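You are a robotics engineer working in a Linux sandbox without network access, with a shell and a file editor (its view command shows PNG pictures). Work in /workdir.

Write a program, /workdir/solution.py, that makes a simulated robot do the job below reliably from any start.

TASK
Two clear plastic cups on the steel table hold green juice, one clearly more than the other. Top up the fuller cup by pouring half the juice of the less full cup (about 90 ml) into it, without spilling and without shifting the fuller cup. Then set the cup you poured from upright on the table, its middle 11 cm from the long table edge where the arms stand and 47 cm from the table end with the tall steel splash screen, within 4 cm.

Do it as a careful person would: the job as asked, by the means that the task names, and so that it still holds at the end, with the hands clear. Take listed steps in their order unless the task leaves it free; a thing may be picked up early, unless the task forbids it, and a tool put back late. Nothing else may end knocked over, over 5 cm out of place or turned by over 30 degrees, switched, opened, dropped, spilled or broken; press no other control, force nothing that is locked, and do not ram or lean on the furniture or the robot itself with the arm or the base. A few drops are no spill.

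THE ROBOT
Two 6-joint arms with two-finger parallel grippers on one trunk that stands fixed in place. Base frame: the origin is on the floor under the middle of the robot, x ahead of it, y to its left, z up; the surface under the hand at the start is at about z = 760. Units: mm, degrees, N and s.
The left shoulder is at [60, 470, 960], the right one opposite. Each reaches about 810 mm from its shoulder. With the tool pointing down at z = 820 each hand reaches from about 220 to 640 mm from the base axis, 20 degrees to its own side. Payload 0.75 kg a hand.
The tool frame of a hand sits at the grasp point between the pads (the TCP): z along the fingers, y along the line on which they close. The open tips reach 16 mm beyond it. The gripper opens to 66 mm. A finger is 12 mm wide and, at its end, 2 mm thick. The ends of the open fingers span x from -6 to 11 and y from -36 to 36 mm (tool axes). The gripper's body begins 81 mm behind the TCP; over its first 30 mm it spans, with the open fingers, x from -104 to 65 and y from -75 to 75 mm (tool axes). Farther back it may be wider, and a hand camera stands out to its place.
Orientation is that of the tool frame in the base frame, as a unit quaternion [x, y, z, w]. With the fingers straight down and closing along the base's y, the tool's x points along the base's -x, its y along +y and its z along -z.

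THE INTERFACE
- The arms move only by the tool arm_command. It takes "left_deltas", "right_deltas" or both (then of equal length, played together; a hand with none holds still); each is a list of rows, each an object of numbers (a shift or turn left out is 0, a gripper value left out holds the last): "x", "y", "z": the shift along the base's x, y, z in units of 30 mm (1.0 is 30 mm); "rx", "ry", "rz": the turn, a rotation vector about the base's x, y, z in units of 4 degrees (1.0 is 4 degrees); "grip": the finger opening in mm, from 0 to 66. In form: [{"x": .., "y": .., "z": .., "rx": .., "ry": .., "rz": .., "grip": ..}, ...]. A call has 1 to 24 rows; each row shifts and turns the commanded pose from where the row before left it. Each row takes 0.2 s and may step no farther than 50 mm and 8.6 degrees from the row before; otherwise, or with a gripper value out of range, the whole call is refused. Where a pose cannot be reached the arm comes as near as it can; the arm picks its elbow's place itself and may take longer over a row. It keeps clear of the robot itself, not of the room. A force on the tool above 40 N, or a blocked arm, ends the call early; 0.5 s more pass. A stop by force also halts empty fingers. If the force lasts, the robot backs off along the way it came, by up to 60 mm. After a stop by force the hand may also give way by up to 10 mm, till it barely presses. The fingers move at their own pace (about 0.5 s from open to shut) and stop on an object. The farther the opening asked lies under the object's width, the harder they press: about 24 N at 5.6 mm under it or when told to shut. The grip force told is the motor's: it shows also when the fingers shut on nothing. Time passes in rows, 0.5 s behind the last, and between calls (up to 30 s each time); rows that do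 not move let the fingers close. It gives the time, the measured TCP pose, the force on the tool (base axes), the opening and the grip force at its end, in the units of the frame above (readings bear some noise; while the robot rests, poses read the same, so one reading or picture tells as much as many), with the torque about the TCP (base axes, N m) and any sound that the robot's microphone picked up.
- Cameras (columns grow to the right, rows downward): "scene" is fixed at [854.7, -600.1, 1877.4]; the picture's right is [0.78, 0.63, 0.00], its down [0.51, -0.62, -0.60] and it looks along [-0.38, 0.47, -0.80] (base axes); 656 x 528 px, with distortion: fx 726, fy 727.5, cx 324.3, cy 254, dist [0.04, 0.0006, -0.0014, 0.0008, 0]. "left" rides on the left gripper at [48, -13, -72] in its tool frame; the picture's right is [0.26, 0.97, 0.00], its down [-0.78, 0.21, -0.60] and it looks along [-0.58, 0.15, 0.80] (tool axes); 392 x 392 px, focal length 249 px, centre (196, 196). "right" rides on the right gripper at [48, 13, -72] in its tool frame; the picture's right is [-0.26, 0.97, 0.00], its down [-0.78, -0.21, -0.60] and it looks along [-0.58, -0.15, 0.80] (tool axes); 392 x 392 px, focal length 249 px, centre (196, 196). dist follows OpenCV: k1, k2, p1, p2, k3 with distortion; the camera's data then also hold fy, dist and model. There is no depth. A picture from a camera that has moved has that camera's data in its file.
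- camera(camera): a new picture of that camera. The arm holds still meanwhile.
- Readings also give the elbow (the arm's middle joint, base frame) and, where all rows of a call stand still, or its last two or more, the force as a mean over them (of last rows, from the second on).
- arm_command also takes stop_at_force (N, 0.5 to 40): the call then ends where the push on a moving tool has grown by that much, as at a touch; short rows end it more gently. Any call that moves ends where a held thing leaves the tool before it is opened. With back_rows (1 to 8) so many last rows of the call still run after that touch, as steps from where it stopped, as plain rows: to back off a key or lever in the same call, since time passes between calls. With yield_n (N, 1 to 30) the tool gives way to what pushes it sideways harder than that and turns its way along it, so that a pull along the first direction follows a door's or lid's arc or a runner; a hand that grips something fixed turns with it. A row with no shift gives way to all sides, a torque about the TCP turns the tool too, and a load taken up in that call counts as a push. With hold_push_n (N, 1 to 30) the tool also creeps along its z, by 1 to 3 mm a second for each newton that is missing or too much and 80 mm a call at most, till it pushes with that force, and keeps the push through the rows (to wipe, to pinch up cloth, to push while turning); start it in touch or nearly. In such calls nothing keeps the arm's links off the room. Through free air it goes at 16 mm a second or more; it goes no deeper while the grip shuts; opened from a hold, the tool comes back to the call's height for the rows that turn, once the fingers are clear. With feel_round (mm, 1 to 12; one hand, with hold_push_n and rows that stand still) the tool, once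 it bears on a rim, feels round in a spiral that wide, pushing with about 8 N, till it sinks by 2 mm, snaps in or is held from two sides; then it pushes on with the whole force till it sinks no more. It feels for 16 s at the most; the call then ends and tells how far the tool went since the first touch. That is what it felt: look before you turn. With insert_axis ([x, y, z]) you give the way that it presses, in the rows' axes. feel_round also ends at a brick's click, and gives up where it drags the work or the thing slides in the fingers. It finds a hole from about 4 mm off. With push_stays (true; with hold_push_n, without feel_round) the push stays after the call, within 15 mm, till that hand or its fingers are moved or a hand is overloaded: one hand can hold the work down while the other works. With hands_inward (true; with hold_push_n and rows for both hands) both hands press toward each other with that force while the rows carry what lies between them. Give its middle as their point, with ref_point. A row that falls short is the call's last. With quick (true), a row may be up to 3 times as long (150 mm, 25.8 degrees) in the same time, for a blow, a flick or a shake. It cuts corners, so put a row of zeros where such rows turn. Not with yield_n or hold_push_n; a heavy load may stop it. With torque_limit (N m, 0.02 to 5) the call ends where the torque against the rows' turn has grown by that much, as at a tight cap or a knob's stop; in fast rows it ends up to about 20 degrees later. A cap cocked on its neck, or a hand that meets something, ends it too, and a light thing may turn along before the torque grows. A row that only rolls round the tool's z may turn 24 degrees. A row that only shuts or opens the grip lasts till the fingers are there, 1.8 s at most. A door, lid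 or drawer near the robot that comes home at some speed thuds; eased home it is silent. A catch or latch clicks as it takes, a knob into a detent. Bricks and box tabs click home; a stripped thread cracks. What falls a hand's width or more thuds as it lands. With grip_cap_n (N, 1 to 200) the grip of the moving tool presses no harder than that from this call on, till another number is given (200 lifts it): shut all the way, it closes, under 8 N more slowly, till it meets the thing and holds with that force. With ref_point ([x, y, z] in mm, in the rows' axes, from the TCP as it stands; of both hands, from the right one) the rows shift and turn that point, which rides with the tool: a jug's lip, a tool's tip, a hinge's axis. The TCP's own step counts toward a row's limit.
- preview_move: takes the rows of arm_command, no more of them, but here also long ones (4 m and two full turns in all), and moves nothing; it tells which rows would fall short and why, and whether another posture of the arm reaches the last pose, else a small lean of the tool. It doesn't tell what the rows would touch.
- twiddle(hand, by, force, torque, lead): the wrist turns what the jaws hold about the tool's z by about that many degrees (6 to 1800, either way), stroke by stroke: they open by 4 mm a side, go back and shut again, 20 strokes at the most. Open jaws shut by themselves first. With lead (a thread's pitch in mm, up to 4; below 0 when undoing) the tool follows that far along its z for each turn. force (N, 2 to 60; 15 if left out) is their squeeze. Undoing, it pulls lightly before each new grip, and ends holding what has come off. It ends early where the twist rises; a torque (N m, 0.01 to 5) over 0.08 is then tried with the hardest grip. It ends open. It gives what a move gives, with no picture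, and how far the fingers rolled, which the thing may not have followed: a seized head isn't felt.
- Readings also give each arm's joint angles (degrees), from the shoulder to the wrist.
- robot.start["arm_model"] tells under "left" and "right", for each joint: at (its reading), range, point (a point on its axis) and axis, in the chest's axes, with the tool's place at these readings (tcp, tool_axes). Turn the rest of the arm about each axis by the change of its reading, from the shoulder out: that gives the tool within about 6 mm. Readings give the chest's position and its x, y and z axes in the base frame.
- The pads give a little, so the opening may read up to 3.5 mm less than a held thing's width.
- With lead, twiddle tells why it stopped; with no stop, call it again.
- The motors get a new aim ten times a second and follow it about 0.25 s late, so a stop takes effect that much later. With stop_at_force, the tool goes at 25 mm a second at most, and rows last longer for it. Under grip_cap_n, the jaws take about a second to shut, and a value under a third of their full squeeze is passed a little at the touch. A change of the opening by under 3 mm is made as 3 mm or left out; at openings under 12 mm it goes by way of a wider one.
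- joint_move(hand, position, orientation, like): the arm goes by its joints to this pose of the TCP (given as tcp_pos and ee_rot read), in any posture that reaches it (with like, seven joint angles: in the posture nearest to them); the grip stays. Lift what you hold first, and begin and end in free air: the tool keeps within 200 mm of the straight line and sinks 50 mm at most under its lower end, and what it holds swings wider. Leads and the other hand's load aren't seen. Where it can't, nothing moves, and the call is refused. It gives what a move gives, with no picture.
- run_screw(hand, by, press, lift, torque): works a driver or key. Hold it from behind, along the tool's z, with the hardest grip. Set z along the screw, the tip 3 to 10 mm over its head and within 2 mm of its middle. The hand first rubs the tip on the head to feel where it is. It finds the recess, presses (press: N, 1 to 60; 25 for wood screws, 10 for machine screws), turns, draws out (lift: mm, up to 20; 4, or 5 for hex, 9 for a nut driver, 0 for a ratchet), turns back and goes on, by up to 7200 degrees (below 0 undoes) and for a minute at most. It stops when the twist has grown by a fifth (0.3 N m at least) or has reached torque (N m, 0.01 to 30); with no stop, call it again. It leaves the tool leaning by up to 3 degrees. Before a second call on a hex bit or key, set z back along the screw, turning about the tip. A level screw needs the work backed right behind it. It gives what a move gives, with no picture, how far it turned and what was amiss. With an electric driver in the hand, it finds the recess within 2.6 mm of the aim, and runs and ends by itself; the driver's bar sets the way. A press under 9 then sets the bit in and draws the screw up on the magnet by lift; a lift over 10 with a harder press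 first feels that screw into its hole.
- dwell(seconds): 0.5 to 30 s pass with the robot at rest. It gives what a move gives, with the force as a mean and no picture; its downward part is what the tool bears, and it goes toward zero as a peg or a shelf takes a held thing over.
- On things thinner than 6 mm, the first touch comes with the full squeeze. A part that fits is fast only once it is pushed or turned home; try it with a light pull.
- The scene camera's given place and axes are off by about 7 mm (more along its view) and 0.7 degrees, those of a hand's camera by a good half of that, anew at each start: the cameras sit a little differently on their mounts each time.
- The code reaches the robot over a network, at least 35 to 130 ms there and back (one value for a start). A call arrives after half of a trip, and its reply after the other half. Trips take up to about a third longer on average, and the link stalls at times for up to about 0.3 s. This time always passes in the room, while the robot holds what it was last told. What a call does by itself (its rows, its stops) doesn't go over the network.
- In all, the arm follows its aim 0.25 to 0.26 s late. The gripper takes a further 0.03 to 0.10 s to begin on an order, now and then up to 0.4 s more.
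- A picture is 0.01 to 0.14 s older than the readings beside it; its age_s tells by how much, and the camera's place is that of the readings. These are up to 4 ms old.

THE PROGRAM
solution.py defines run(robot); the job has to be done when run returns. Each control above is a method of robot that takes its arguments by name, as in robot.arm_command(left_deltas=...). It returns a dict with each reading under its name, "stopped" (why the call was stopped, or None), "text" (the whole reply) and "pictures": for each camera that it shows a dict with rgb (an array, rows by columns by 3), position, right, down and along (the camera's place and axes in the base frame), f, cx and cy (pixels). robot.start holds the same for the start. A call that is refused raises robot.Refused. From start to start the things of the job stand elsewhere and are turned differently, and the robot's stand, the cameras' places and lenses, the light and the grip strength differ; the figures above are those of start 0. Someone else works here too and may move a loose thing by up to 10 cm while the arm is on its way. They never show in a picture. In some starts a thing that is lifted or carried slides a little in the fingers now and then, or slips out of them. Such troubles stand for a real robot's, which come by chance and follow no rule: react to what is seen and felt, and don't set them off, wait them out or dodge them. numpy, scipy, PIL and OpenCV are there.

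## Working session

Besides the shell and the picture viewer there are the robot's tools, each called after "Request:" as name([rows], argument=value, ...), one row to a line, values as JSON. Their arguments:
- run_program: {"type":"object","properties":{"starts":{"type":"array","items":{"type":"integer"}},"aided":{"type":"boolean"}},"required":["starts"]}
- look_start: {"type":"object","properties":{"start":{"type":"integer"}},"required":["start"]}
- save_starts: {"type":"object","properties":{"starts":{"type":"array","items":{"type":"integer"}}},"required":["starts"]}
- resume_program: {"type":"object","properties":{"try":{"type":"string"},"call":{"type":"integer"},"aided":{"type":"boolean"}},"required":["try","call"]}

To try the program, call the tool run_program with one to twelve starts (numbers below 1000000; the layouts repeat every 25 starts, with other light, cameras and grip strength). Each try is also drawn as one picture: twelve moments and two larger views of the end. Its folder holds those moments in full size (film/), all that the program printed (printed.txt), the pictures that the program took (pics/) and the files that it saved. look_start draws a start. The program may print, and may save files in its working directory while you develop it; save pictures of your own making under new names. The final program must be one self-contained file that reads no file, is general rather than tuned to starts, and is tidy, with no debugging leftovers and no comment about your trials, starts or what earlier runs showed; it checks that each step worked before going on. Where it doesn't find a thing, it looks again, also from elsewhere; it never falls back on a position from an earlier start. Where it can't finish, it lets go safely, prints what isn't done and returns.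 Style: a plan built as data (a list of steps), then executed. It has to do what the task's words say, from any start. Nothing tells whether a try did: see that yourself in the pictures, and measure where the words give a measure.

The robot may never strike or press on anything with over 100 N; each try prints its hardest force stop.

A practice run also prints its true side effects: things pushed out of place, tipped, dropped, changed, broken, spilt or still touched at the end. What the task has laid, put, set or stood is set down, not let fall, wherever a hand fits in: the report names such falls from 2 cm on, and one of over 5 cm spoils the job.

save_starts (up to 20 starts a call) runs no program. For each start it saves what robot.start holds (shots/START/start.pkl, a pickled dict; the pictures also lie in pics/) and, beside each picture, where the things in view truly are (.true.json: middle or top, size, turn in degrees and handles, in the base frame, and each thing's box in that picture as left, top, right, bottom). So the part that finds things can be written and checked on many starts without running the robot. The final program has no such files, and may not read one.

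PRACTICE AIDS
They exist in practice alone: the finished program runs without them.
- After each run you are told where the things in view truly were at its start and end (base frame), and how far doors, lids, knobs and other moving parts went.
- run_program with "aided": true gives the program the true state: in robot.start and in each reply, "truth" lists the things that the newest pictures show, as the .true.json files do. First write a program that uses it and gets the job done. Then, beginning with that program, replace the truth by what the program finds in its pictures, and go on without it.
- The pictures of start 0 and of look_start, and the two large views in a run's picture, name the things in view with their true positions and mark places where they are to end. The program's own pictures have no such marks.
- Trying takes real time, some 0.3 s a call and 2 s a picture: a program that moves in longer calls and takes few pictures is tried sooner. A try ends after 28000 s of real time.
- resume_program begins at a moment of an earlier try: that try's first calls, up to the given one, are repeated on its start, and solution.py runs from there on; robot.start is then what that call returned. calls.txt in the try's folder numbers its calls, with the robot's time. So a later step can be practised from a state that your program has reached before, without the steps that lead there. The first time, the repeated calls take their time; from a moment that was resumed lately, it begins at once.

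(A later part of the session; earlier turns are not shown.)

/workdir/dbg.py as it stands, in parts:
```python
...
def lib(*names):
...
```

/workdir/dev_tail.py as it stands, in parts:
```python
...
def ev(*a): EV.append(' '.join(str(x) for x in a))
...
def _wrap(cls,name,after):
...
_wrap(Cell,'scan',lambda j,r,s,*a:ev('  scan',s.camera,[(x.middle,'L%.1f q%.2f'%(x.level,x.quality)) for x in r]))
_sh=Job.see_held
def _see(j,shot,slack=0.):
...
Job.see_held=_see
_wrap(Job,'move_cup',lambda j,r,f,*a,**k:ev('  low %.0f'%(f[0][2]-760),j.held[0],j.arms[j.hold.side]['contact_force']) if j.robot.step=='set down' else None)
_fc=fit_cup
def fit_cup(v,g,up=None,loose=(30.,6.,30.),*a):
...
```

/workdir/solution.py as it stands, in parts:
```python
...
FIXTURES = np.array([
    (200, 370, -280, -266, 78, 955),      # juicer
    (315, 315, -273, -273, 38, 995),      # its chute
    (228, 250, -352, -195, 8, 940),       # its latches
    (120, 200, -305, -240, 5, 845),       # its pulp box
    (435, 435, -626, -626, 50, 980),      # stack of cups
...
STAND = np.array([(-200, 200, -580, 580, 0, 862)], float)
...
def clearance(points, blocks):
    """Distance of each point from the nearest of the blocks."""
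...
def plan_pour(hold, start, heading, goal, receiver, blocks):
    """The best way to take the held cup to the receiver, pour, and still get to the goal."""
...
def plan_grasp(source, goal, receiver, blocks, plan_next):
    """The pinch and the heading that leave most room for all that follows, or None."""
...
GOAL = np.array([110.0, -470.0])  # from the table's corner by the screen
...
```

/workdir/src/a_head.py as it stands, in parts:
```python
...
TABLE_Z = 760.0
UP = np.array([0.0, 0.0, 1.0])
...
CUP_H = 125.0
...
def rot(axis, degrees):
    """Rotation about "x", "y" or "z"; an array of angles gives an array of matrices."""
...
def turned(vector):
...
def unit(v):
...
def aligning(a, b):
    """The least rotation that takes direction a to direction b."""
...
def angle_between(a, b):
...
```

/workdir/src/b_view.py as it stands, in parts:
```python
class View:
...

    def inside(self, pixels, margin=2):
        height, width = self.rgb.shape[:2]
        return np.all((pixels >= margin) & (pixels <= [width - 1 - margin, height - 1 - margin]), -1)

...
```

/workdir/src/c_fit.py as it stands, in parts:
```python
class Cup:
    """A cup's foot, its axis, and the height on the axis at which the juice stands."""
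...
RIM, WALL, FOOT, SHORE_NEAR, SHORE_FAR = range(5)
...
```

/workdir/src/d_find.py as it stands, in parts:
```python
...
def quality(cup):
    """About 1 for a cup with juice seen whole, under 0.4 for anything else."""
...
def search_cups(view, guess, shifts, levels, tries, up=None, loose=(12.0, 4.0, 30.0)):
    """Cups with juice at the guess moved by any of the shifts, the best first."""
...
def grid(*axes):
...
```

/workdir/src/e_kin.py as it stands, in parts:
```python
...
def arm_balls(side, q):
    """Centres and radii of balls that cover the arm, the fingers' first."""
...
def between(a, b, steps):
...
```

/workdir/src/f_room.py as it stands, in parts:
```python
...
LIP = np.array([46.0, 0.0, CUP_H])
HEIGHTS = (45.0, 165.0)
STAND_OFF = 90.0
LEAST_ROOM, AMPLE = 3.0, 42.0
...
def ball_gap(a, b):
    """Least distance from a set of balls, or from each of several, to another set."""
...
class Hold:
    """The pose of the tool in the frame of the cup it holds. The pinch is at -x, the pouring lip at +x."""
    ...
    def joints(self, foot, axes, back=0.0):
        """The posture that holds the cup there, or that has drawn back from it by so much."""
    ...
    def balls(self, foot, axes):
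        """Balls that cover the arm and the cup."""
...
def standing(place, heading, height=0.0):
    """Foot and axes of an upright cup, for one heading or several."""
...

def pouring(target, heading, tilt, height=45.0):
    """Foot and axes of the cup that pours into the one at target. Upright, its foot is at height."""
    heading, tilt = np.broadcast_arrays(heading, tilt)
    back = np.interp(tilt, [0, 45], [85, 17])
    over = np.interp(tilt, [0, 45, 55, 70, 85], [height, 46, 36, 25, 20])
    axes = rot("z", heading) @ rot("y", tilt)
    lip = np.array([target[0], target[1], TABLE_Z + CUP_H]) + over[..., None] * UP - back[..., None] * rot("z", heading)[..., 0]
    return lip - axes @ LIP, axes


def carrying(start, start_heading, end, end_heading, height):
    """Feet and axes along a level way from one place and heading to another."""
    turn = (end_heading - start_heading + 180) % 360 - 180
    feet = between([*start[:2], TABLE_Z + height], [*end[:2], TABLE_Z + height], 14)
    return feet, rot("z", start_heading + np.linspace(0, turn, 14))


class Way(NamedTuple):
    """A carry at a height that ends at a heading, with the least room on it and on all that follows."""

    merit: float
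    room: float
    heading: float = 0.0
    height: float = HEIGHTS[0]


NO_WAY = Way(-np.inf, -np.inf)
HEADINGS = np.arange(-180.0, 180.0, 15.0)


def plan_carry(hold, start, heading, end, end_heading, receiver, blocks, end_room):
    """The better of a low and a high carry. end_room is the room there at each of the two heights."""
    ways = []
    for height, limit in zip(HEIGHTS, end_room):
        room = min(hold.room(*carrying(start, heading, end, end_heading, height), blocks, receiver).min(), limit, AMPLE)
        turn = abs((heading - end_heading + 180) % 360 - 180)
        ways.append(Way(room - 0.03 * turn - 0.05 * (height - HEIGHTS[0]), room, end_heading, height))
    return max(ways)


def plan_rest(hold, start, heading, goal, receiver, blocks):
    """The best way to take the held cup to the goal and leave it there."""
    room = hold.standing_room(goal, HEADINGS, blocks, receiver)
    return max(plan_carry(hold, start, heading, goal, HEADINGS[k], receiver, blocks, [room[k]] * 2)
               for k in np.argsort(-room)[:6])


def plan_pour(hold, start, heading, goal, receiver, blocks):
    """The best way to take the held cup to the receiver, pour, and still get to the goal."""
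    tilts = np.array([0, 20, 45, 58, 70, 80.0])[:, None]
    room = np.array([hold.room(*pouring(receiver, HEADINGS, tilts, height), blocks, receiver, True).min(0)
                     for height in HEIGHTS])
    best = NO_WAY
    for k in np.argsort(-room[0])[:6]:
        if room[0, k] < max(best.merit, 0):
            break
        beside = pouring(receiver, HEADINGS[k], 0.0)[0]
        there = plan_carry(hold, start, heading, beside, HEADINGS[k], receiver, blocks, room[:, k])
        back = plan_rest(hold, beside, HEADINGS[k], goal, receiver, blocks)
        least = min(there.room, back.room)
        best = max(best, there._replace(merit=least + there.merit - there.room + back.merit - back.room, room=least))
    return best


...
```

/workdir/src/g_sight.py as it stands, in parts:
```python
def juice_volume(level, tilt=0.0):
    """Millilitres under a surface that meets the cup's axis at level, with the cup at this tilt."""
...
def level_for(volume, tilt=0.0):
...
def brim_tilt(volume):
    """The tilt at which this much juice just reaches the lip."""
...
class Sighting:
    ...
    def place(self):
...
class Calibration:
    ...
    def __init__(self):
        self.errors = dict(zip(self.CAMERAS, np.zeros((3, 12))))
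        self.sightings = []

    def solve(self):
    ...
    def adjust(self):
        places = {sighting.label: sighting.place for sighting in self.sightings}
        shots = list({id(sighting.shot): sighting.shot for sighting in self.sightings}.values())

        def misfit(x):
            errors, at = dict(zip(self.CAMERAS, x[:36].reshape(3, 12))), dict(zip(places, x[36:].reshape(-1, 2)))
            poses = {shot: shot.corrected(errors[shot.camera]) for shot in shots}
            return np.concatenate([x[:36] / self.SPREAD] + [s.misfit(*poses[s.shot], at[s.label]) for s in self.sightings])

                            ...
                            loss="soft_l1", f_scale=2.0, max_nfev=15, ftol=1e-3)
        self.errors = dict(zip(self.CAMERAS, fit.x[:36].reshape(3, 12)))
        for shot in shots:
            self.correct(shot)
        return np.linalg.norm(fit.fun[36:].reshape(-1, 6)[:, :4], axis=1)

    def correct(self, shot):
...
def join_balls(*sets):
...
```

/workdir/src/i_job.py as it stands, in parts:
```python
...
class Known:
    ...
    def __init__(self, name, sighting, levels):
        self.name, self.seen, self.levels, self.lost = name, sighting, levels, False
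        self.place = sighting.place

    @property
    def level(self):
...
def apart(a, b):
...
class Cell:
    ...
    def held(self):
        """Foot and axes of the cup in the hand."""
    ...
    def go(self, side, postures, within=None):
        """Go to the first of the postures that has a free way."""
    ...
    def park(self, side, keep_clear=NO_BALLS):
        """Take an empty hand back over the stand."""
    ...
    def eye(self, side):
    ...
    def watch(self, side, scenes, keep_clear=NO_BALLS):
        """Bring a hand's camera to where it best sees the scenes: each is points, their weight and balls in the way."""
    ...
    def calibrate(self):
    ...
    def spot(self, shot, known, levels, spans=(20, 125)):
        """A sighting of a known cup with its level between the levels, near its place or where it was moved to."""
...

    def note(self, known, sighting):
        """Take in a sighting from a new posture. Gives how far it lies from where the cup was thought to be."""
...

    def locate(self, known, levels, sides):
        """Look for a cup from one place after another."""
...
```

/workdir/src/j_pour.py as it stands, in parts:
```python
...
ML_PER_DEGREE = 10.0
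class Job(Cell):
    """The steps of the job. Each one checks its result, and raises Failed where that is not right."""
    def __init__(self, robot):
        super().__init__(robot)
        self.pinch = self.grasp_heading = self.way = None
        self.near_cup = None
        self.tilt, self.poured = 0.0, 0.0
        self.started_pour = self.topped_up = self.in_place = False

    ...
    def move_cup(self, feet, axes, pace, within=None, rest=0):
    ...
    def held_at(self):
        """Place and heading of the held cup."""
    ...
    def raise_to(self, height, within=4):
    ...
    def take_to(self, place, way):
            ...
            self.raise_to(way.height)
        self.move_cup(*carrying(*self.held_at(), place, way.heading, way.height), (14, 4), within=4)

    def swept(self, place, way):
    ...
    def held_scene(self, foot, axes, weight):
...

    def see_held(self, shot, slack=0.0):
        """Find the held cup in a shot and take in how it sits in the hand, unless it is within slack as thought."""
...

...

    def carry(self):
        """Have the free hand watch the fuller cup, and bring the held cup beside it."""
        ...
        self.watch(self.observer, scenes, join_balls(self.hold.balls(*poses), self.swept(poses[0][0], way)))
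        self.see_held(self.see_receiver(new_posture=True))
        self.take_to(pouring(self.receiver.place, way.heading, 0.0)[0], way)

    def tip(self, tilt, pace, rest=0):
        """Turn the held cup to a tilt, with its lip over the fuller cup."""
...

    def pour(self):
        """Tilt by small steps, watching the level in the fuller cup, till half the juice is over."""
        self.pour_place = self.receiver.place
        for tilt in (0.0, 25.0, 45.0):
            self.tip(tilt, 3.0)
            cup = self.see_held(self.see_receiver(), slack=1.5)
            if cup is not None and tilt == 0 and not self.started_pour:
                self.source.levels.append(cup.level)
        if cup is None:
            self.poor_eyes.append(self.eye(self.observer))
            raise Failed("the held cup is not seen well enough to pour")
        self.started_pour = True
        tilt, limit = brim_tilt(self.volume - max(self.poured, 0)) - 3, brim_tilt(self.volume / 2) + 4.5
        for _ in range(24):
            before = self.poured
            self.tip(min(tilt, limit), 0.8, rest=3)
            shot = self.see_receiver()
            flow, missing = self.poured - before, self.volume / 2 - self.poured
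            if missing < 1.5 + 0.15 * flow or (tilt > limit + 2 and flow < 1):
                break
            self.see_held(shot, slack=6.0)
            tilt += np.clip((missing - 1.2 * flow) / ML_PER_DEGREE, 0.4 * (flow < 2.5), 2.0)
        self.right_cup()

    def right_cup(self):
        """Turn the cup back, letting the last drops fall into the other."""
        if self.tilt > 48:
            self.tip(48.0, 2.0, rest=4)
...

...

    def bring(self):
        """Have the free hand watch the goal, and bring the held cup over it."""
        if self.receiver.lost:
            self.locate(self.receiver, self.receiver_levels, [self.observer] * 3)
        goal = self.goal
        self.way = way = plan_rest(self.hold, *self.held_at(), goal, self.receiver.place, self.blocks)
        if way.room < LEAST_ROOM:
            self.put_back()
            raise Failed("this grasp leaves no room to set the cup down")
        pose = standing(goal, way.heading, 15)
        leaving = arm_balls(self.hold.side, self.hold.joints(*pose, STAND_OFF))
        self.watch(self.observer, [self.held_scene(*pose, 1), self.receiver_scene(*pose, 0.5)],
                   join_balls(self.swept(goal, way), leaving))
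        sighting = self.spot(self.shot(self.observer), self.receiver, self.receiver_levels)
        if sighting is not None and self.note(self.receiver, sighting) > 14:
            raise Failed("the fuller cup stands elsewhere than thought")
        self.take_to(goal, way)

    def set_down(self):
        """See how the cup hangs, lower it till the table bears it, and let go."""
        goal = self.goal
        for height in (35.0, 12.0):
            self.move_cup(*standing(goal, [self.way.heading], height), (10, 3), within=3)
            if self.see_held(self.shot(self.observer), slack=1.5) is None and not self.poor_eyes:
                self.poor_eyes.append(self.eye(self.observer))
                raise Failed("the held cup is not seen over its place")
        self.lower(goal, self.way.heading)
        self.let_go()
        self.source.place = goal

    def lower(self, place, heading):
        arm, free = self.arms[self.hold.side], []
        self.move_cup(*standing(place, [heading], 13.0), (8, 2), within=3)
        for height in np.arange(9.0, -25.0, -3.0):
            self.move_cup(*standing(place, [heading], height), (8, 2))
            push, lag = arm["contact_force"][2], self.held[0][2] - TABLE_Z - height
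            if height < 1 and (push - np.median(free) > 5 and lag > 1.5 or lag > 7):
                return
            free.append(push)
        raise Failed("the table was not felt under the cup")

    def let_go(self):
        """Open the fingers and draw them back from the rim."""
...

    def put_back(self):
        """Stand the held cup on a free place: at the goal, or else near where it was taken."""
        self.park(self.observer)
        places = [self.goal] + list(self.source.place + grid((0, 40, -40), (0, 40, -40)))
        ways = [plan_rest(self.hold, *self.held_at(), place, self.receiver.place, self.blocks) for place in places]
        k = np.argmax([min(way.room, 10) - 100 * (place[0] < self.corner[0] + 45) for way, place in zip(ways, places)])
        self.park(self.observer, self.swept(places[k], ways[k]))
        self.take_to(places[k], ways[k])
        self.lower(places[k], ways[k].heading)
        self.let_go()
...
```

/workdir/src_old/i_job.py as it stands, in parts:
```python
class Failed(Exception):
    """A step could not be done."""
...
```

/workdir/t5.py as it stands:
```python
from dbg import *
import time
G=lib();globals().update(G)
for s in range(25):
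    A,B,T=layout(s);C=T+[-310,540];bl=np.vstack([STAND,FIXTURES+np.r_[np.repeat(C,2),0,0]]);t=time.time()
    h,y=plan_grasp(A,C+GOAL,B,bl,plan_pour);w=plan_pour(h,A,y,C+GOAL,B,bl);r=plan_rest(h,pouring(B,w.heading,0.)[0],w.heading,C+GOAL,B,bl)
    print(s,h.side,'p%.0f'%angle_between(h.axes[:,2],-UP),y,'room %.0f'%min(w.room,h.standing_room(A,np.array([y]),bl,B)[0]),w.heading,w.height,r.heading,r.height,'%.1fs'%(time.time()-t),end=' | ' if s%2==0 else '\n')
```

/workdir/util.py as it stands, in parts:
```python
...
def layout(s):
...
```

View /workdir/pics/m.png

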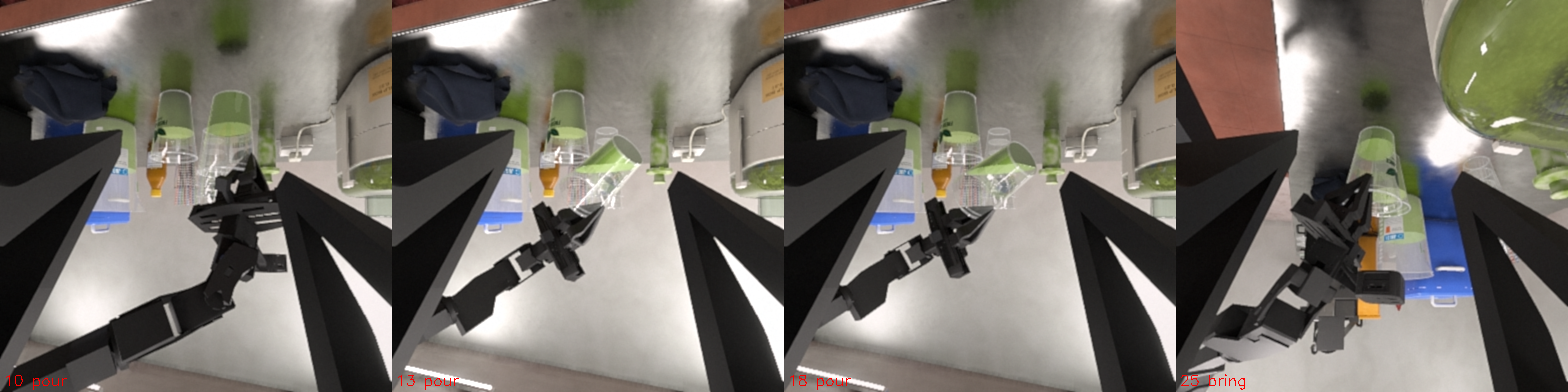

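```bash
cd /workdir; cat > ed.py <<'E'
def sub(f,a,b):
    s=open('src/'+f).read();assert s.count(a)==1,(f,s.count(a),a);open('src/'+f,'w').write(s.replace(a,b))
def cut(f,a,b,new):
    s=open('src/'+f).read();i=s.index(a);j=s.index(b,i+1);open('src/'+f,'w').write(s[:i]+new+s[j:])
E
python3 - <<'E'
from ed import *
F='f_room.py'
sub(F,'HEIGHTS = (45.0, 165.0)','HEIGHTS = (30.0, 160.0)')
sub(F,'def pouring(target, heading, tilt, height=45.0):','def pouring(target, heading, tilt, height=HEIGHTS[0]):')
sub(F,'np.interp(tilt, [0, 45, 55, 70, 85], [height, 46, 36, 25, 20])','np.interp(tilt, [0, 15, 45, 55, 70, 85], [height, max(height - 38, 44), 46, 36, 25, 20])')
cut(F,'def carrying(','def plan_rest(','''class Way(NamedTuple):
    """A carry at a height, bowed to one side, that ends at a heading; and the least room on it and after it."""

    merit: float
    room: float
    heading: float = 0.0
    height: float = HEIGHTS[0]
    bow: float = 0.0


NO_WAY = Way(-np.inf, -np.inf)
HEADINGS = np.arange(-180.0, 180.0, 15.0)
CARRIES = [(HEIGHTS[0], bow, abs(bow) / 30) for bow in (0, 40, -40, 90, -90)] + [(HEIGHTS[1], 0, 22)]


def carrying(start, heading, end, way):
    """Feet and axes along a carry."""
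    shares = np.linspace(0, 1, 14)
    turn = (way.heading - heading + 180) % 360 - 180
    feet = between([*start[:2], TABLE_Z + way.height], [*end[:2], TABLE_Z + way.height], len(shares))
    aside = np.cross(UP, feet[-1] - feet[0])
    feet += way.bow * np.sin(np.pi * shares)[:, None] * aside / max(np.linalg.norm(aside), 20)
    return feet, rot("z", heading + shares * turn)


def plan_carry(hold, start, heading, end, end_heading, receiver, blocks, end_room):
    """The best carry: low and straight if that leaves room. end_room is the room there at each of the heights."""
    best, turn = NO_WAY, abs((heading - end_heading + 180) % 360 - 180)
    for height, bow, cost in CARRIES:
        most, cost = min(end_room[HEIGHTS.index(height)], AMPLE), cost + 0.03 * turn
        if most - cost > best.merit:
            way = Way(0, 0, end_heading, height, bow)
            room = min(hold.room(*carrying(start, heading, end, way), blocks, receiver).min(), most)
            best = max(best, way._replace(merit=room - cost - 3 * max(12 - room, 0), room=room))
    return best


''')
sub(F,'if room[0, k] < max(best.merit, 0):','if min(room[0, k], AMPLE) < max(best.merit, 0):')
F='j_pour.py'
sub(F,'carrying(*self.held_at(), place, way.heading, way.height), (14','carrying(*self.held_at(), place, way), (14')
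sub(F,'carrying(*self.held_at(), place, way.heading, way.height)\n','carrying(*self.held_at(), place, way)\n')
cut(F,'    def see_held(','    def carry(','''    def find_held(self, shot, wide):
        """The held cup in a shot, or None. A wide search also finds it when it has swung in the fingers."""
        foot, axes = self.held
        level = level_for(max(self.volume - self.poured, 5), angle_between(axes[:, 2], UP))
        guess, pivot = Cup(foot, axes[:, 2], level), self.arms[self.hold.side].pose[0]
        near = fit_cup(shot, guess, UP, (4.0, 2.0, 10.0))
        cups = search_cups(shot, guess, grid(*[np.arange(-15, 16, 3.0)] * 3), [level], 3, UP, (6.0, 3.0, 15.0))
        if wide and max(map(quality, cups + [near])) < 0.65:
            for swing in (-24, -16, -8, 8, 16, 24):
                turn = turned(swing * axes[:, 0])
                cups += search_cups(shot, Cup(pivot + turn @ (foot - pivot), turn @ axes[:, 2]),
                                    grid(*[np.arange(-16, 17, 4.0)] * 3), [level], 2, UP, (8.0, 6.0, 20.0))
        cups = [cup for cup in cups if quality(cup) > quality(near) + 0.1 and apart(cup.mouth, guess.mouth) < 35]
        cup = max(cups, key=quality, default=near)
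        return cup if quality(cup) > 0.45 and cup.support[RIM] > 0.25 else None

    def see_held(self, shot):
        """Find the held cup and take in how it sits in the hand, trusting the picture less along its line of sight."""
        cup = self.find_held(shot, wide=self.tilt == 0)
        if cup is not None:
            foot, axes = self.held
            tcp, tool = self.arms[self.hold.side].pose
            sight = cup.mouth - shot.origin
            distrust = np.clip(np.linalg.norm(sight) / 600 + 2 * (0.7 - quality(cup)), 0.1, 0.9)
            gain = np.clip(4 * quality(cup) - 1.6, 0, 1) * (np.eye(3) - distrust * np.outer(unit(sight), unit(sight)))
            mouth = foot + CUP_H * axes[:, 2]
            mouth += gain @ (cup.mouth - mouth)
            axes = aligning(axes[:, 2], unit(axes[:, 2] + gain @ (cup.axis - axes[:, 2]))) @ axes
            self.hold = Hold(self.hold.side, (tcp - mouth + CUP_H * axes[:, 2]) @ axes, axes.T @ tool)
        return cup

    def has_slid(self, shot):
        cup = self.find_held(shot, wide=False)
        foot, axes = self.held
        return cup is not None and quality(cup) > 0.55 and shot.aside(cup.mouth, foot + CUP_H * axes[:, 2]) > 11

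    def see_receiver(self, new_posture=False):
        """Check that the fuller cup is in its place and read its level. Gives the shot."""
        receiver = self.receiver
        expected, slack = (np.r_[receiver.place, TABLE_Z + 90], 13) if new_posture else (receiver.seen.middle, 5)
        for _ in range(2):
            shot = self.shot(self.observer)
            sighting = self.spot(shot, receiver, self.receiver_levels, spans=(16,))
            if sighting is not None and shot.aside(sighting.middle, expected) < slack:
                break
        else:
            receiver.lost = True
            self.poor_eyes.append(self.eye(self.observer))
            raise Failed("the fuller cup is not seen where it was")
        if new_posture:
            self.note(receiver, sighting, stayed=True)
        receiver.checked = self.readings["t"]
        if self.pours:
            self.poured = juice_volume(sighting.level) - juice_volume(receiver.level)
        else:
            receiver.levels.append(sighting.level)
        return shot

''')
sub(F,'        self.see_held(self.see_receiver(new_posture=True))\n','        self.see_receiver(new_posture=True)\n')
cut(F,'    def pour(self)','    def right_cup(','''    def pour(self):
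        """Tilt by small steps, watching the level in the fuller cup, till half the juice is over."""
        self.pour_place, seen = self.receiver.place, []
        for tilt in (0.0, 25.0, 45.0):
            self.tip(tilt, 3.0)
            shot = self.see_receiver()
            if tilt > 0 and seen[0] and self.has_slid(shot):
                raise Failed("the cup has slid in the fingers")
            seen.append(self.see_held(shot) is not None)
        if not any(seen):
            self.poor_eyes.append(self.eye(self.observer))
            raise Failed("the held cup is not seen well enough to pour")
        self.pours += 1
        tilt, limit = brim_tilt(self.volume - max(self.poured, 0)) - 2, brim_tilt(self.volume / 2) + 3 + 2 * self.pours
        for _ in range(24):
            before = self.poured
            self.tip(min(tilt, limit), 0.8, rest=3)
            shot = self.see_receiver()
            flow, missing = self.poured - before, self.volume / 2 - self.poured
            if missing < 1.5 + 0.2 * flow or (tilt > limit + 2 and flow < 1):
                break
            if self.pours < 3 and self.has_slid(shot):
                raise Failed("the cup has slid in the fingers")
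            tilt += np.clip((missing - 0.7 * flow) / ML_PER_DEGREE, 0.4 * (flow < 2.5), 2.0)
        self.right_cup()

''')
sub(F,'self.see_held(self.see_receiver(), slack=1.5)\n        lost','self.see_held(self.see_receiver())\n        lost')
cut(F,'    def bring(self)','    def let_go(','''    def bring(self):
        """Carry the cup to over its place."""
        if self.receiver.lost or self.readings["t"] - self.receiver.checked > 20:
            self.locate(self.receiver, self.receiver_levels, [self.observer] * 3)
        self.way = way = plan_rest(self.hold, *self.held_at(), self.goal, self.receiver.place, self.blocks)
        if way.room < LEAST_ROOM:
            self.put_back()
            raise Failed("this grasp leaves no room to set the cup down")
        self.take_clear(self.goal, way)

    def take_clear(self, place, way):
        """Carry the cup, with the free hand out of its way."""
        swept = self.swept(place, way)
        if ball_gap(arm_balls(self.observer, self.arms[self.observer].joints), swept) < 25:
            self.park(self.observer, swept)
        self.take_to(place, way)
        if way.height > HEIGHTS[0]:
            self.raise_to(HEIGHTS[0])

    def set_down(self):
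        """See how the cup hangs, lower it till the table bears it, and let go."""
        goal, heading = self.goal, self.way.heading
        pose = standing(goal, heading, 15)
        leaving = arm_balls(self.hold.side, self.hold.joints(*pose, STAND_OFF))
        for _ in range(2):
            self.watch(self.observer, [self.held_scene(*pose, 1)], join_balls(self.hold.balls(*pose), leaving))
            if self.see_held(self.shot(self.observer)) is not None:
                self.move_cup(*standing(goal, [heading], 20.0), (8, 2), within=3)
                self.see_held(self.shot(self.observer))
                break
            self.poor_eyes.append(self.eye(self.observer))
        self.lower(goal, heading)
        self.let_go()

    def lower(self, place, heading):
        """Go down in small steps till the arm lags behind and the table pushes back."""
        arm, free = self.arms[self.hold.side], []
        self.move_cup(*standing(place, [heading], 13.0), (8, 2))
        for height in np.arange(9.0, -25.0, -3.0):
            self.move_cup(*standing(place, [heading], height), (8, 2))
            push, lag = arm["contact_force"][2], self.held[0][2] - TABLE_Z - height
            if height < 1 and (push - np.median(free) > 5 and lag > 1.5 or lag > 7):
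                return
            free.append(push)
        raise Failed("the table was not felt under the cup")

''')
sub(F,'''        self.park(self.observer, self.swept(places[k], ways[k]))
        self.take_to(places[k], ways[k])
''','''        self.take_clear(places[k], ways[k])
''')
sub(F,'''        self.park(self.observer)
        places''','''        places''')
s=open('src/'+F).read()
s=s.replace('self.started_pour = self.topped_up','self.topped_up').replace('self.tilt, self.poured = 0.0, 0.0','self.tilt, self.poured, self.pours = 0.0, 0.0, 0').replace('started_pour','pours').replace('self.pinch = self.grasp_heading = self.way = None','self.pinch = self.grasp_heading = self.way = self.pour_place = None')
open('src/'+F,'w').write(s)
F='i_job.py'
cut(F,'    def note(','    def locate(','''    def note(self, known, sighting, stayed=False):
        """Take in a sighting from a new posture. Gives how far the cup is from where it was thought to be."""
        if stayed or apart(sighting.place, known.place) < 15 and not known.lost:
            sighting.label = known.seen.label
        self.calibration.sightings.append(sighting)
        self.calibrate()
        before = known.place
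        known.place = self.calibration.places.get(sighting.label, sighting.place)
        known.seen, known.lost, known.checked = sighting, False, self.readings["t"]
        return apart(known.place, before)

''')
sub(F,'''        self.place = sighting.place

''','''        self.place, self.checked = sighting.place, 0.0

''')
F='g_sight.py'
sub(F,'        self.sightings = []\n','        self.sightings, self.places = [], {}\n')
sub(F,'''        for shot in shots:
            self.correct(shot)
''','''        self.places = dict(zip(places, fit.x[36:].reshape(-1, 2)))
        for shot in shots:
            self.correct(shot)
''')
sub('b_view.py','''    def inside(''','''    def aside(self, a, b):
        """How far two points are apart across the line of sight."""
        return np.linalg.norm(np.cross(a - b, unit(b - self.origin)))

    def inside(''')
s=open('dev_tail.py').read()
i=s.index('_sh=Job.see_held');j=s.index("_wrap(Job,'move_cup'")
s=s[:i]+'''_wrap(Job,'find_held',lambda j,c,shot,wide:ev('  held',j.held[0]+62.5*j.held[1][:,2],'tilt %.1f'%angle_between(j.held[1][:,2],UP),c and (c.mouth-j.held[0]-CUP_H*j.held[1][:,2],'a%.0f d%.1f L%.1f q%.2f'%(shot.aside(c.mouth,j.held[0]+CUP_H*j.held[1][:,2]),angle_between(c.axis,j.held[1][:,2]),c.level,quality(c))),'gap',j.arms[j.hold.side]['finger_gap'],'poured %.0f'%j.poured))
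'''+s[j:]
open('dev_tail.py','w').write(s)
E
sed -i 's/w.heading,w.height,r.heading,r.height/w[2:],r[2:]/; s/print(s,/print(*map(lambda x:np.array(x) if isinstance(x,tuple) else x,(s,/; s/%(time.time()-t),end/%(time.time()-t))),end/' t5.py; python3 t5.py | sed 's/\.0 / /g; s/  */ /g'
```

```text
0 right p33 -60 room 39 [-75. 30. 0.] [-60. 30. 0.] 0.8s | 1 right p33 -45 room 42 [-60. 30. 0.] [-60. 30. 0.] 0.5s
2 right p33 -30 room 39 [-45. 30. 0.] [-45. 30. 0.] 1.7s | 3 right p33 -60 room 41 [-60. 30. 0.] [-60. 30. 0.] 0.7s
4 right p33 60 room 42 [-60. 30. 0.] [-45. 30. 0.] 0.7s | 5 right p33 60 room 40 [-45. 30. 90.] [-45. 30. 0.] 1.3s
6 left p33 75 room 35 [ 30. 30. -40.] [60. 30. 40.] 1.8s | 7 right p33 -15 room 20 [-45. 30. 0.] [-45. 30. 0.] 1.1s
8 right p33 -45 room 40 [-60. 30. 0.] [-30. 30. 0.] 1.1s | 9 right p33 15 room 41 [-45. 30. 0.] [-15. 30. 0.] 2.2s
10 right p33 -45 room 30 [-60. 30. 0.] [-45. 30. 0.] 1.0s | 11 right p33 -30 room 42 [-45. 30. 0.] [-15. 30. 0.] 0.7s
12 right p33 45 room 36 [-60. 30. 0.] [-45. 30. 0.] 0.9s | 13 right p33 -45 room 33 [-45. 30. 0.] [-45. 30. 0.] 2.0s
14 left p33 -60 room 37 [-135. 30. 0.] [-30. 30. 0.] 3.2s | 15 right p33 -15 room 38 [-60. 30. 0.] [-45. 30. 0.] 1.3s
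16 right p42 -60 room 21 [-60. 30. 0.] [-60. 30. 0.] 0.9s | 17 left p42 90 room 27 [ 30. 30. -90.] [75. 30. 40.] 1.0s
18 right p42 -60 room 21 [-60. 30. 0.] [-60. 30. 0.] 0.9s | 19 left p50 75 room 19 [ 30. 30. -40.] [60. 30. 0.] 0.7s
20 right p33 30 room 39 [-45. 30. 0.] [-15. 30. 0.] 1.4s | 21 right p42 -75 room 38 [-60. 30. 0.] [-60. 30. 0.] 1.2s
22 right p42 -45 room 23 [-45. 30. 0.] [-30. 30. 0.] 1.6s | 23 right p33 -45 room 27 [-45. 30. 0.] [ 0. 30. 0.] 2.0s
24 left p42 -45 room 22 [-135. 30. 0.] [-90. 160. 0.] 1.3s | 
```

```bash
cd /workdir; cat src/*.py dev_tail.py > solution.py; cat > t10.py <<'E'
from dbg import *
import sys
G=lib();globals().update(G)
rng=np.random.default_rng(int(sys.argv[1]));n=bad=high=0
for s in list(range(25))*2:
    A,B,T=layout(s);C=T+[-310,540];bl=np.vstack([STAND,FIXTURES+np.r_[np.repeat(C,2),0,0]]);which=n%2
    while 1:
        a=rng.uniform(0,6.28);d=rng.uniform(40,100)*np.array([np.cos(a),np.sin(a)]);a2,b2=(A+d,B) if which==0 else (A,B+d)
        p=(a2,b2)[which]
        if p[0]>C[0]+45 and np.linalg.norm(a2-b2)>105 and clearance(np.r_[p,800],bl)>50: break
    g=C+GOAL;aw=g-b2;g=g+unit(aw)*np.clip(125-np.linalg.norm(aw),0,24)
    n+=1;r=plan_grasp(a2,g,b2,bl,plan_pour)
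    if r is None:
        bad+=1;print(s,'AB'[which],a2.round(),b2.round(),C,'rest only',plan_grasp(a2,g,b2,bl,plan_rest) is not None,'from goal',plan_grasp(g,g,b2,bl,plan_pour) is not None);continue
    w=plan_pour(*r[:1],a2,r[1],g,b2,bl);k=plan_rest(r[0],pouring(b2,w.heading,0.)[0],w.heading,g,b2,bl);high+=max(w.height,k.height)>50
print(n,bad,high)
E
python3 t10.py 1 & python3 t10.py 2; wait
```

```text
21 B [410. -46.] [ 630. -248.] [350. 490.] rest only True from goal False
50 1 1
7 B [508.  54.] [ 507. -184.] [250. 540.] rest only True from goal False
17 B [555. 205.] [511. -61.] [300. 640.] rest only True from goal False
12 B [310.  79.] [ 549. -177.] [250. 540.] rest only True from goal False
18 B [353.  48.] [ 505. -175.] [250. 540.] rest only True from goal False
50 4 1
```

Request:
run_program(starts=[214,206,207,224], aided=true)

```text
start 214: the program ran to its end; ended at 159 s after 73 calls; force stops 0; side effects: none; picture: runs/009_start214/film.png
truly, at the start (base frame, mm): plastic cup middle [382.0, 136.0, 823.0], turned 129.0 degrees; plastic cup middle [448.0, -22.0, 823.0], turned 131.0 degrees; steel table top [610.0, 100.0, 760.0], turned -90.0 degrees; right juicer latch middle [539.0, 283.0, 890.0], turned to 0.0 degrees (shut 0.0, open 28.0); juicer lid middle [562.0, 367.0, 947.0], turned -90.0 degrees; wiping cloth middle [432.0, -198.0, 777.0], its own corners [[451.0, -263.0, 761.0], [510.0, -190.0, 763.0], [424.0, -102.0, 761.0], [384.0, -220.0, 761.0]], 23% lying open; pulp lump middle [458.0, 350.0, 795.0], turned 160.0 degrees; pulp box middle [457.0, 367.0, 805.0], turned -90.0 degrees; pulp lump middle [455.0, 371.0, 792.0], turned 99.0 degrees; juicer strainer middle [590.0, 361.0, 889.0], turned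 -90.0 degrees; left juicer latch middle [539.0, 451.0, 890.0], turned to 0.0 degrees (shut 0.0, open 28.0)
truly, at the end (base frame, mm): plastic cup middle [410.0, 172.0, 823.0], turned 2.0 degrees; plastic cup middle [448.0, -22.0, 823.0], turned 131.0 degrees; steel table top [610.0, 100.0, 760.0], turned -90.0 degrees; juicer lid middle [562.0, 367.0, 947.0], turned -90.0 degrees; right juicer latch middle [539.0, 283.0, 890.0], turned to 0.0 degrees (shut 0.0, open 28.0); pulp lump middle [458.0, 350.0, 795.0], turned 160.0 degrees; pulp lump middle [455.0, 371.0, 792.0], turned 99.0 degrees; pulp box middle [457.0, 367.0, 805.0], turned -90.0 degrees; pulp lump middle [459.0, 350.0, 779.0], turned -39.0 degrees; left juicer latch middle [539.0, 451.0, 890.0], turned to 0.0 degrees (shut 0.0, open 28.0); pulp lump middle [458.0, 379.0, 780.0], turned -89.0 degrees; juicer strainer middle [590.0, 361.0, 889.0], turned -90.0 degrees; sealer plate middle [441.0, -512.0, 944.0], slid to -0.0 (shut 0.0, open 26.0); wiping cloth middle [432.0, -198.0, 777.0], its own corners [[451.0, -263.0, 761.0], [510.0, -190.0, 763.0], [424.0, -102.0, 761.0], [384.0, -220.0, 761.0]], 23% lying open; cup sealer middle [452.0, -508.0, 970.0], turned -90.0 degrees; juicer middle [584.0, 367.0, 835.0], turned -90.0 degrees
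truly, parts that move: right juicer latch turns from 0 (shut) to 28 (open) degrees: 0 at the start, 0 to 0 on the way, 0 at the end; left juicer latch turns from 0 (shut) to 28 (open) degrees: 0 at the start, 0 to 0 on the way, 0 at the end; juicer speed dial turns from 0 (shut) to 90 (open) degrees: 0 at the start, 0 to 0 on the way, 0 at the end; tool drawer slides from 0 (shut) to 340 (open) mm: 0 at the start, 0 to 0 on the way, 0 at the end; sealer plate slides from 0 (shut) to 26 (open) mm: -0 at the start, -0 to -0 on the way, -0 at the end
poured 84 ml of 171 ml
the cup stands 1 mm from its place

start 206: the program ran to its end; ended at 182 s after 87 calls; force stops 0; side effects: none; picture: runs/009_start206/film.png
truly, at the start (base frame, mm): plastic cup middle [391.0, 170.0, 823.0], turned 173.0 degrees; plastic cup middle [440.0, -40.0, 823.0], turned 122.0 degrees; steel table top [560.0, 50.0, 760.0], turned -90.0 degrees; juicer lid middle [512.0, 317.0, 947.0], turned -90.0 degrees; right juicer latch middle [489.0, 233.0, 890.0], turned to 0.0 degrees (shut 0.0, open 28.0); left juicer latch middle [489.0, 401.0, 890.0], turned to 0.0 degrees (shut 0.0, open 28.0); juicer strainer middle [540.0, 311.0, 889.0], turned -90.0 degrees; pulp box middle [407.0, 317.0, 805.0], turned -90.0 degrees; juicer middle [534.0, 317.0, 835.0], turned -90.0 degrees; yellow power lead middle [445.0, 580.0, 1003.0]; plastic cup middle [541.0, 454.0, 823.0], turned 110.0 degrees; wiping cloth middle [382.0, -248.0, 777.0], its own corners [[401.0, -313.0, 761.0], [460.0, -240.0, 763.0], [374.0, -152.0, 761.0], [334.0, -270.0, 761.0]], 23% lying open; juicer speed dial middle [633.0, 373.0, 830.0], turned to 0.0 degrees (shut 0.0, open 90.0); plastic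 cup middle [693.0, 317.0, 823.0], turned 90.0 degrees; plastic cup middle [685.0, -36.0, 914.0], turned 75.0 degrees; plastic cup middle [685.0, -36.0, 884.0], turned 75.0 degrees
truly, at the end (base frame, mm): plastic cup middle [375.0, 110.0, 823.0], turned 140.0 degrees; plastic cup middle [440.0, -40.0, 823.0], turned 122.0 degrees; steel table top [560.0, 50.0, 760.0], turned -90.0 degrees; juicer lid middle [512.0, 317.0, 947.0], turned -90.0 degrees; right juicer latch middle [489.0, 233.0, 890.0], turned to 0.0 degrees (shut 0.0, open 28.0); wiping cloth middle [382.0, -248.0, 777.0], its own corners [[401.0, -313.0, 761.0], [460.0, -240.0, 763.0], [374.0, -152.0, 761.0], [334.0, -270.0, 761.0]], 23% lying open; pulp box middle [407.0, 317.0, 805.0], turned -90.0 degrees; left juicer latch middle [489.0, 401.0, 890.0], turned to 0.0 degrees (shut 0.0, open 28.0); juicer strainer middle [540.0, 311.0, 889.0], turned -90.0 degrees; cup sealer middle [402.0, -558.0, 970.0], turned -90.0 degrees; juicer middle [534.0, 317.0, 835.0], turned -90.0 degrees; yellow power lead middle [445.0, 580.0, 1003.0]; measuring jug middle [585.0, -313.0, 875.0], turned 69.0 degrees; sealer drawer middle [366.0, -562.0, 822.0], slid to 0.0 (shut 0.0, open 125.0)
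truly, parts that move: right juicer latch turns from 0 (shut) to 28 (open) degrees: 0 at the start, 0 to 0 on the way, 0 at the end; left juicer latch turns from 0 (shut) to 28 (open) degrees: 0 at the start, 0 to 0 on the way, 0 at the end; juicer speed dial turns from 0 (shut) to 90 (open) degrees: 0 at the start, 0 to 0 on the way, 0 at the end; film roll turns from 0 (shut) to 360 (open) degrees: -0 at the start, -0 to -0 on the way, -0 at the end; sealer drawer slides from 0 (shut) to 125 (open) mm: 0 at the start, 0 to 0 on the way, 0 at the end
poured 85 ml of 170 ml
the cup stands 5 mm from its place

start 207: the program ran to its end; ended at 185 s after 94 calls; force stops 1, the hardest at 40 N; side effects: none; picture: runs/009_start207/film.png
truly, at the start (base frame, mm): plastic cup middle [508.0, 54.0, 823.0], turned -131.0 degrees; plastic cup middle [440.0, -129.0, 823.0], turned 125.0 degrees; steel table top [560.0, 0.0, 760.0], turned -90.0 degrees; right juicer latch middle [489.0, 183.0, 890.0], turned to 0.0 degrees (shut 0.0, open 28.0); juicer lid middle [512.0, 267.0, 947.0], turned -90.0 degrees; pulp lump middle [408.0, 250.0, 795.0], turned 160.0 degrees; pulp box middle [407.0, 267.0, 805.0], turned -90.0 degrees; pulp lump middle [405.0, 271.0, 792.0], turned 99.0 degrees; juicer strainer middle [540.0, 261.0, 889.0], turned -90.0 degrees; wiping cloth middle [382.0, -298.0, 777.0], its own corners [[401.0, -363.0, 761.0], [460.0, -290.0, 763.0], [374.0, -202.0, 761.0], [334.0, -320.0, 761.0]], 23% lying open; juicer middle [534.0, 267.0, 835.0], turned -90.0 degrees
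truly, at the end (base frame, mm): plastic cup middle [364.0, 71.0, 823.0], turned -143.0 degrees; plastic cup middle [440.0, -129.0, 823.0], turned 125.0 degrees; steel table top [560.0, 0.0, 760.0], turned -90.0 degrees; juicer lid middle [512.0, 267.0, 947.0], turned -90.0 degrees; right juicer latch middle [489.0, 183.0, 890.0], turned to 0.0 degrees (shut 0.0, open 28.0); pulp lump middle [408.0, 250.0, 795.0], turned 160.0 degrees; pulp lump middle [405.0, 271.0, 792.0], turned 99.0 degrees; wiping cloth middle [382.0, -298.0, 777.0], its own corners [[401.0, -363.0, 761.0], [460.0, -290.0, 763.0], [374.0, -202.0, 761.0], [334.0, -320.0, 761.0]], 23% lying open; pulp box middle [407.0, 267.0, 805.0], turned -90.0 degrees; pulp lump middle [409.0, 250.0, 779.0], turned -39.0 degrees; pulp lump middle [408.0, 279.0, 780.0], turned -89.0 degrees; pulp lump middle [437.0, 279.0, 797.0], turned -149.0 degrees; pulp lump middle [438.0, 249.0, 789.0], turned -108.0 degrees; juicer strainer middle [540.0, 261.0, 889.0], turned -90.0 degrees; pulp lump middle [437.0, 282.0, 782.0], turned 10.0 degrees; juicer middle [534.0, 267.0, 835.0], turned -90.0 degrees
truly, parts that move: right juicer latch turns from 0 (shut) to 28 (open) degrees: 0 at the start, 0 to 0 on the way, 0 at the end; left juicer latch turns from 0 (shut) to 28 (open) degrees: 0 at the start, 0 to 0 on the way, 0 at the end; film roll turns from 0 (shut) to 360 (open) degrees: -0 at the start, -0 to -0 on the way, -0 at the end
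carry: the fuller cup is not seen where it was
carry: the right arm was stopped: stopped in row 5 (right hand): the force on the tool passed its limit at 40 N (the readings are from after the stop); the commanded pose is now the measured one
poured 87 ml of 171 ml
the cup stands 3 mm from its place

start 224: the program ran to its end; ended at 161 s after 76 calls; force stops 0; side effects: none; picture: runs/009_start224/film.png
truly, at the start (base frame, mm): plastic cup middle [507.0, 127.0, 823.0], turned 10.0 degrees; plastic cup middle [417.0, -93.0, 823.0], turned 176.0 degrees; steel table top [560.0, 50.0, 760.0], turned -90.0 degrees; juicer lid middle [512.0, 317.0, 947.0], turned -90.0 degrees; right juicer latch middle [489.0, 233.0, 890.0], turned to 0.0 degrees (shut 0.0, open 28.0); juicer strainer middle [540.0, 311.0, 889.0], turned -90.0 degrees; left juicer latch middle [489.0, 401.0, 890.0], turned to 0.0 degrees (shut 0.0, open 28.0); pulp box middle [406.0, 317.0, 805.0], turned -90.0 degrees; juicer middle [534.0, 317.0, 835.0], turned -90.0 degrees; yellow power lead middle [445.0, 580.0, 1003.0]; wiping cloth middle [382.0, -248.0, 777.0], its own corners [[401.0, -313.0, 761.0], [460.0, -240.0, 763.0], [374.0, -152.0, 761.0], [334.0, -270.0, 761.0]], 23% lying open; plastic cup middle [541.0, 454.0, 823.0], turned 110.0 degrees; juicer speed dial middle [633.0, 373.0, 830.0], turned to 0.0 degrees (shut 0.0, open 90.0); measuring jug middle [585.0, -313.0, 875.0], turned 69.0 degrees; plastic cup middle [685.0, -36.0, 914.0], turned 75.0 degrees; plastic cup middle [693.0, 317.0, 823.0], turned 90.0 degrees
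truly, at the end (base frame, mm): plastic cup middle [367.0, 124.0, 823.0], turned -11.0 degrees; plastic cup middle [417.0, -93.0, 823.0], turned 176.0 degrees; steel table top [560.0, 50.0, 760.0], turned -90.0 degrees; juicer lid middle [512.0, 317.0, 947.0], turned -90.0 degrees; right juicer latch middle [489.0, 233.0, 890.0], turned to 0.0 degrees (shut 0.0, open 28.0); wiping cloth middle [382.0, -248.0, 777.0], its own corners [[401.0, -313.0, 761.0], [460.0, -240.0, 763.0], [374.0, -152.0, 761.0], [334.0, -270.0, 761.0]], 23% lying open; pulp box middle [406.0, 317.0, 805.0], turned -90.0 degrees; left juicer latch middle [489.0, 401.0, 890.0], turned to 0.0 degrees (shut 0.0, open 28.0); film roll middle [406.0, -562.0, 1152.0], turned to -0.0 degrees (shut 0.0, open 360.0); juicer strainer middle [540.0, 311.0, 889.0], turned -90.0 degrees; cup sealer middle [402.0, -557.0, 970.0], turned -90.0 degrees; juicer middle [534.0, 317.0, 835.0], turned -90.0 degrees; yellow power lead middle [445.0, 580.0, 1003.0]; measuring jug middle [585.0, -313.0, 875.0], turned 69.0 degrees; sealer drawer middle [366.0, -562.0, 822.0], slid to 0.0 (shut 0.0, open 125.0)
truly, parts that move: right juicer latch turns from 0 (shut) to 28 (open) degrees: 0 at the start, 0 to 0 on the way, 0 at the end; left juicer latch turns from 0 (shut) to 28 (open) degrees: 0 at the start, 0 to 0 on the way, 0 at the end; juicer speed dial turns from 0 (shut) to 90 (open) degrees: 0 at the start, 0 to 0 on the way, 0 at the end; film roll turns from 0 (shut) to 360 (open) degrees: -0 at the start, -0 to -0 on the way, -0 at the end; sealer drawer slides from 0 (shut) to 125 (open) mm: 0 at the start, 0 to 0 on the way, 0 at the end; tool drawer slides from 0 (shut) to 340 (open) mm: 0 at the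 start, 0 to 0 on the way, 0 at the end
poured 84 ml of 171 ml
the cup stands 5 mm from its place
```

```bash
cd /workdir; cat > evs.sh <<'E'
#!/bin/bash
d=$(ls -d runs/*_start$1 | tail -1); sed 's/\.0\b//g; s/  */ /g; s/((/(/g; s/))/)/g; s/\. / /g; s/\.\([],]\)/\1/g' $d/ev.txt | cut -c1-${2:-150}
E
chmod +x evs.sh; ./evs.sh 207 | sed -n '/STEP reach/,/STEP check the pour/p' | grep -v scan | head -42; head -50 runs/009_start207/calls.txt | tail -28 | cut -c1-150
```

```text
STEP reach t44
 shot 7 right t50 [([508, 54, 823], 0), ([440, -129, 823], 0)]
 ok cpu1.4 ('right', (-15), 'pitch 33')
STEP grasp t50
 shot 8 right t58 [([508, 54, 823], 0), ([440, -129, 823], 0)]
 near [ 0.8 1.1 -2.1] [65.5 10 0 26.8 48.8]
 near [ 0.8 1.1 -2.2] [67.2 14.3 0 40.1 55.8]
 ok cpu0.3 5.9
STEP lift t63
 ok cpu0 
STEP carry t65
 shot 9 left t72 [([507, 52, 861], 2), ([440, -129, 823], 0)]
 shot 10 left t72 [([507, 52, 861], 2), ([440, -129, 823], 0)]
FAILED the fuller cup is not seen where it was
STEP carry t72
 shot 11 left t81 [([508, 52, 865], 2), ([440, -129, 823], 0)]
 shot 12 left t87 [([508, 53, 867], 2), ([440, -129, 823], 0)]
TEXT 89.3 stopped in row 5 (right hand): the force on the tool passed its limit at 40 N (the readings are from after the stop); the commanded pose is 
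FAILED the right arm was stopped: stopped in row 5 (right hand): the force on the tool passed its limit at 40 N (the readings are from after the stop)
STEP carry t89
 shot 13 left t95 [([492, 46, 850], 2), ([440, -129, 823], 0)]
 ok cpu1 Way(merit=(40.292010080382624), room=42, heading=(-60), height=30, bow=0)
STEP pour t101
 shot 14 left t103 [([371, -13, 855], 4), ([440, -129, 823], 0)]
 near [-3.4 -1.1 1.1] [48.6 57.1 80 93.1 67.6]
 near [ -3.1 -10.1 1 ] [50 57.1 80 96.6 70.3]
 near [-0.6 7.9 1.1] [48.6 57.1 86.7 96.6 67.6]
 held [372.4 -20.7 852.2] tilt 0.1 ([-3.3, 2.1, 4.2]), 'a4 d2.6 L51.9 q0.57') gap 5.2 poured 0
 shot 15 left t107 [([379, -29, 892], 25), ([440, -129, 823], 0)]
 near [-2.9 -2.5 0.2] [ 45.8 32.1 100 77.4 88.6]
 near [ 9.6 -0.4 -2 ] [ 41.7 32.1 33.3 100 71.4]
 near [-14.9 9.7 3.3] [ 41.7 39.3 100 80.6 77.1]
 held [380.8 -32.7 890.4] tilt 24.6 ([-2.7, -2.3, 0.2]), 'a3 d2.1 L51.2 q0.70') gap 5.2 poured 0
 near [-2.9 -2.5 0.2] [ 45.8 32.1 100 77.4 88.6]
 near [ 9.6 -0.4 -2 ] [ 41.7 32.1 33.3 100 71.4]
 near [-14.9 9.7 3.3] [ 41.7 39.3 100 80.6 77.1]
 held [380.8 -32.7 890.4] tilt 24.6 ([-2.7, -2.3, 0.2]), 'a3 d2.1 L51.2 q0.70') gap 5.2 poured 0
 shot 16 left t112 [([387, -49, 917], 44), ([440, -129, 823], 0)]
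 near [ 4.6 -1.1 0.2] [ 34.7 28.6 88.2 100 94.3]
 near [ 5.4 -6.2 -1.1] [33.3 32.1 64.7 96.8 85.7]
 near [-11.1 8.1 1.6] [22.2 32.1 41.2 90.3 80 ]
 held [389.3 -52.8 917 ] tilt 44.7 ([ 1.6, -1.1, 0.2]), 'a1 d0.7 L48.7 q0.68') gap 5.2 poured 0
23 59.9 s arm_command
24 60.7 s arm_command
25 61.5 s arm_command
26 62.7 s arm_command
27 64.4 s arm_command
28 65.2 s arm_command
29 69.0 s arm_command
30 72.4 s arm_command
31 72.4 s camera
32 72.9 s camera
33 77.3 s arm_command
34 81.3 s arm_command
35 81.4 s camera
36 87.2 s arm_command
37 87.2 s camera
38 89.3 s arm_command
39 95.1 s arm_command
40 95.1 s camera
41 99.3 s arm_command
42 100.3 s arm_command
43 101.1 s arm_command
44 102.0 s arm_command
45 102.7 s arm_command
46 102.8 s camera
47 107.4 s arm_command
48 107.5 s camera
49 111.5 s arm_command
50 111.5 s camera
```

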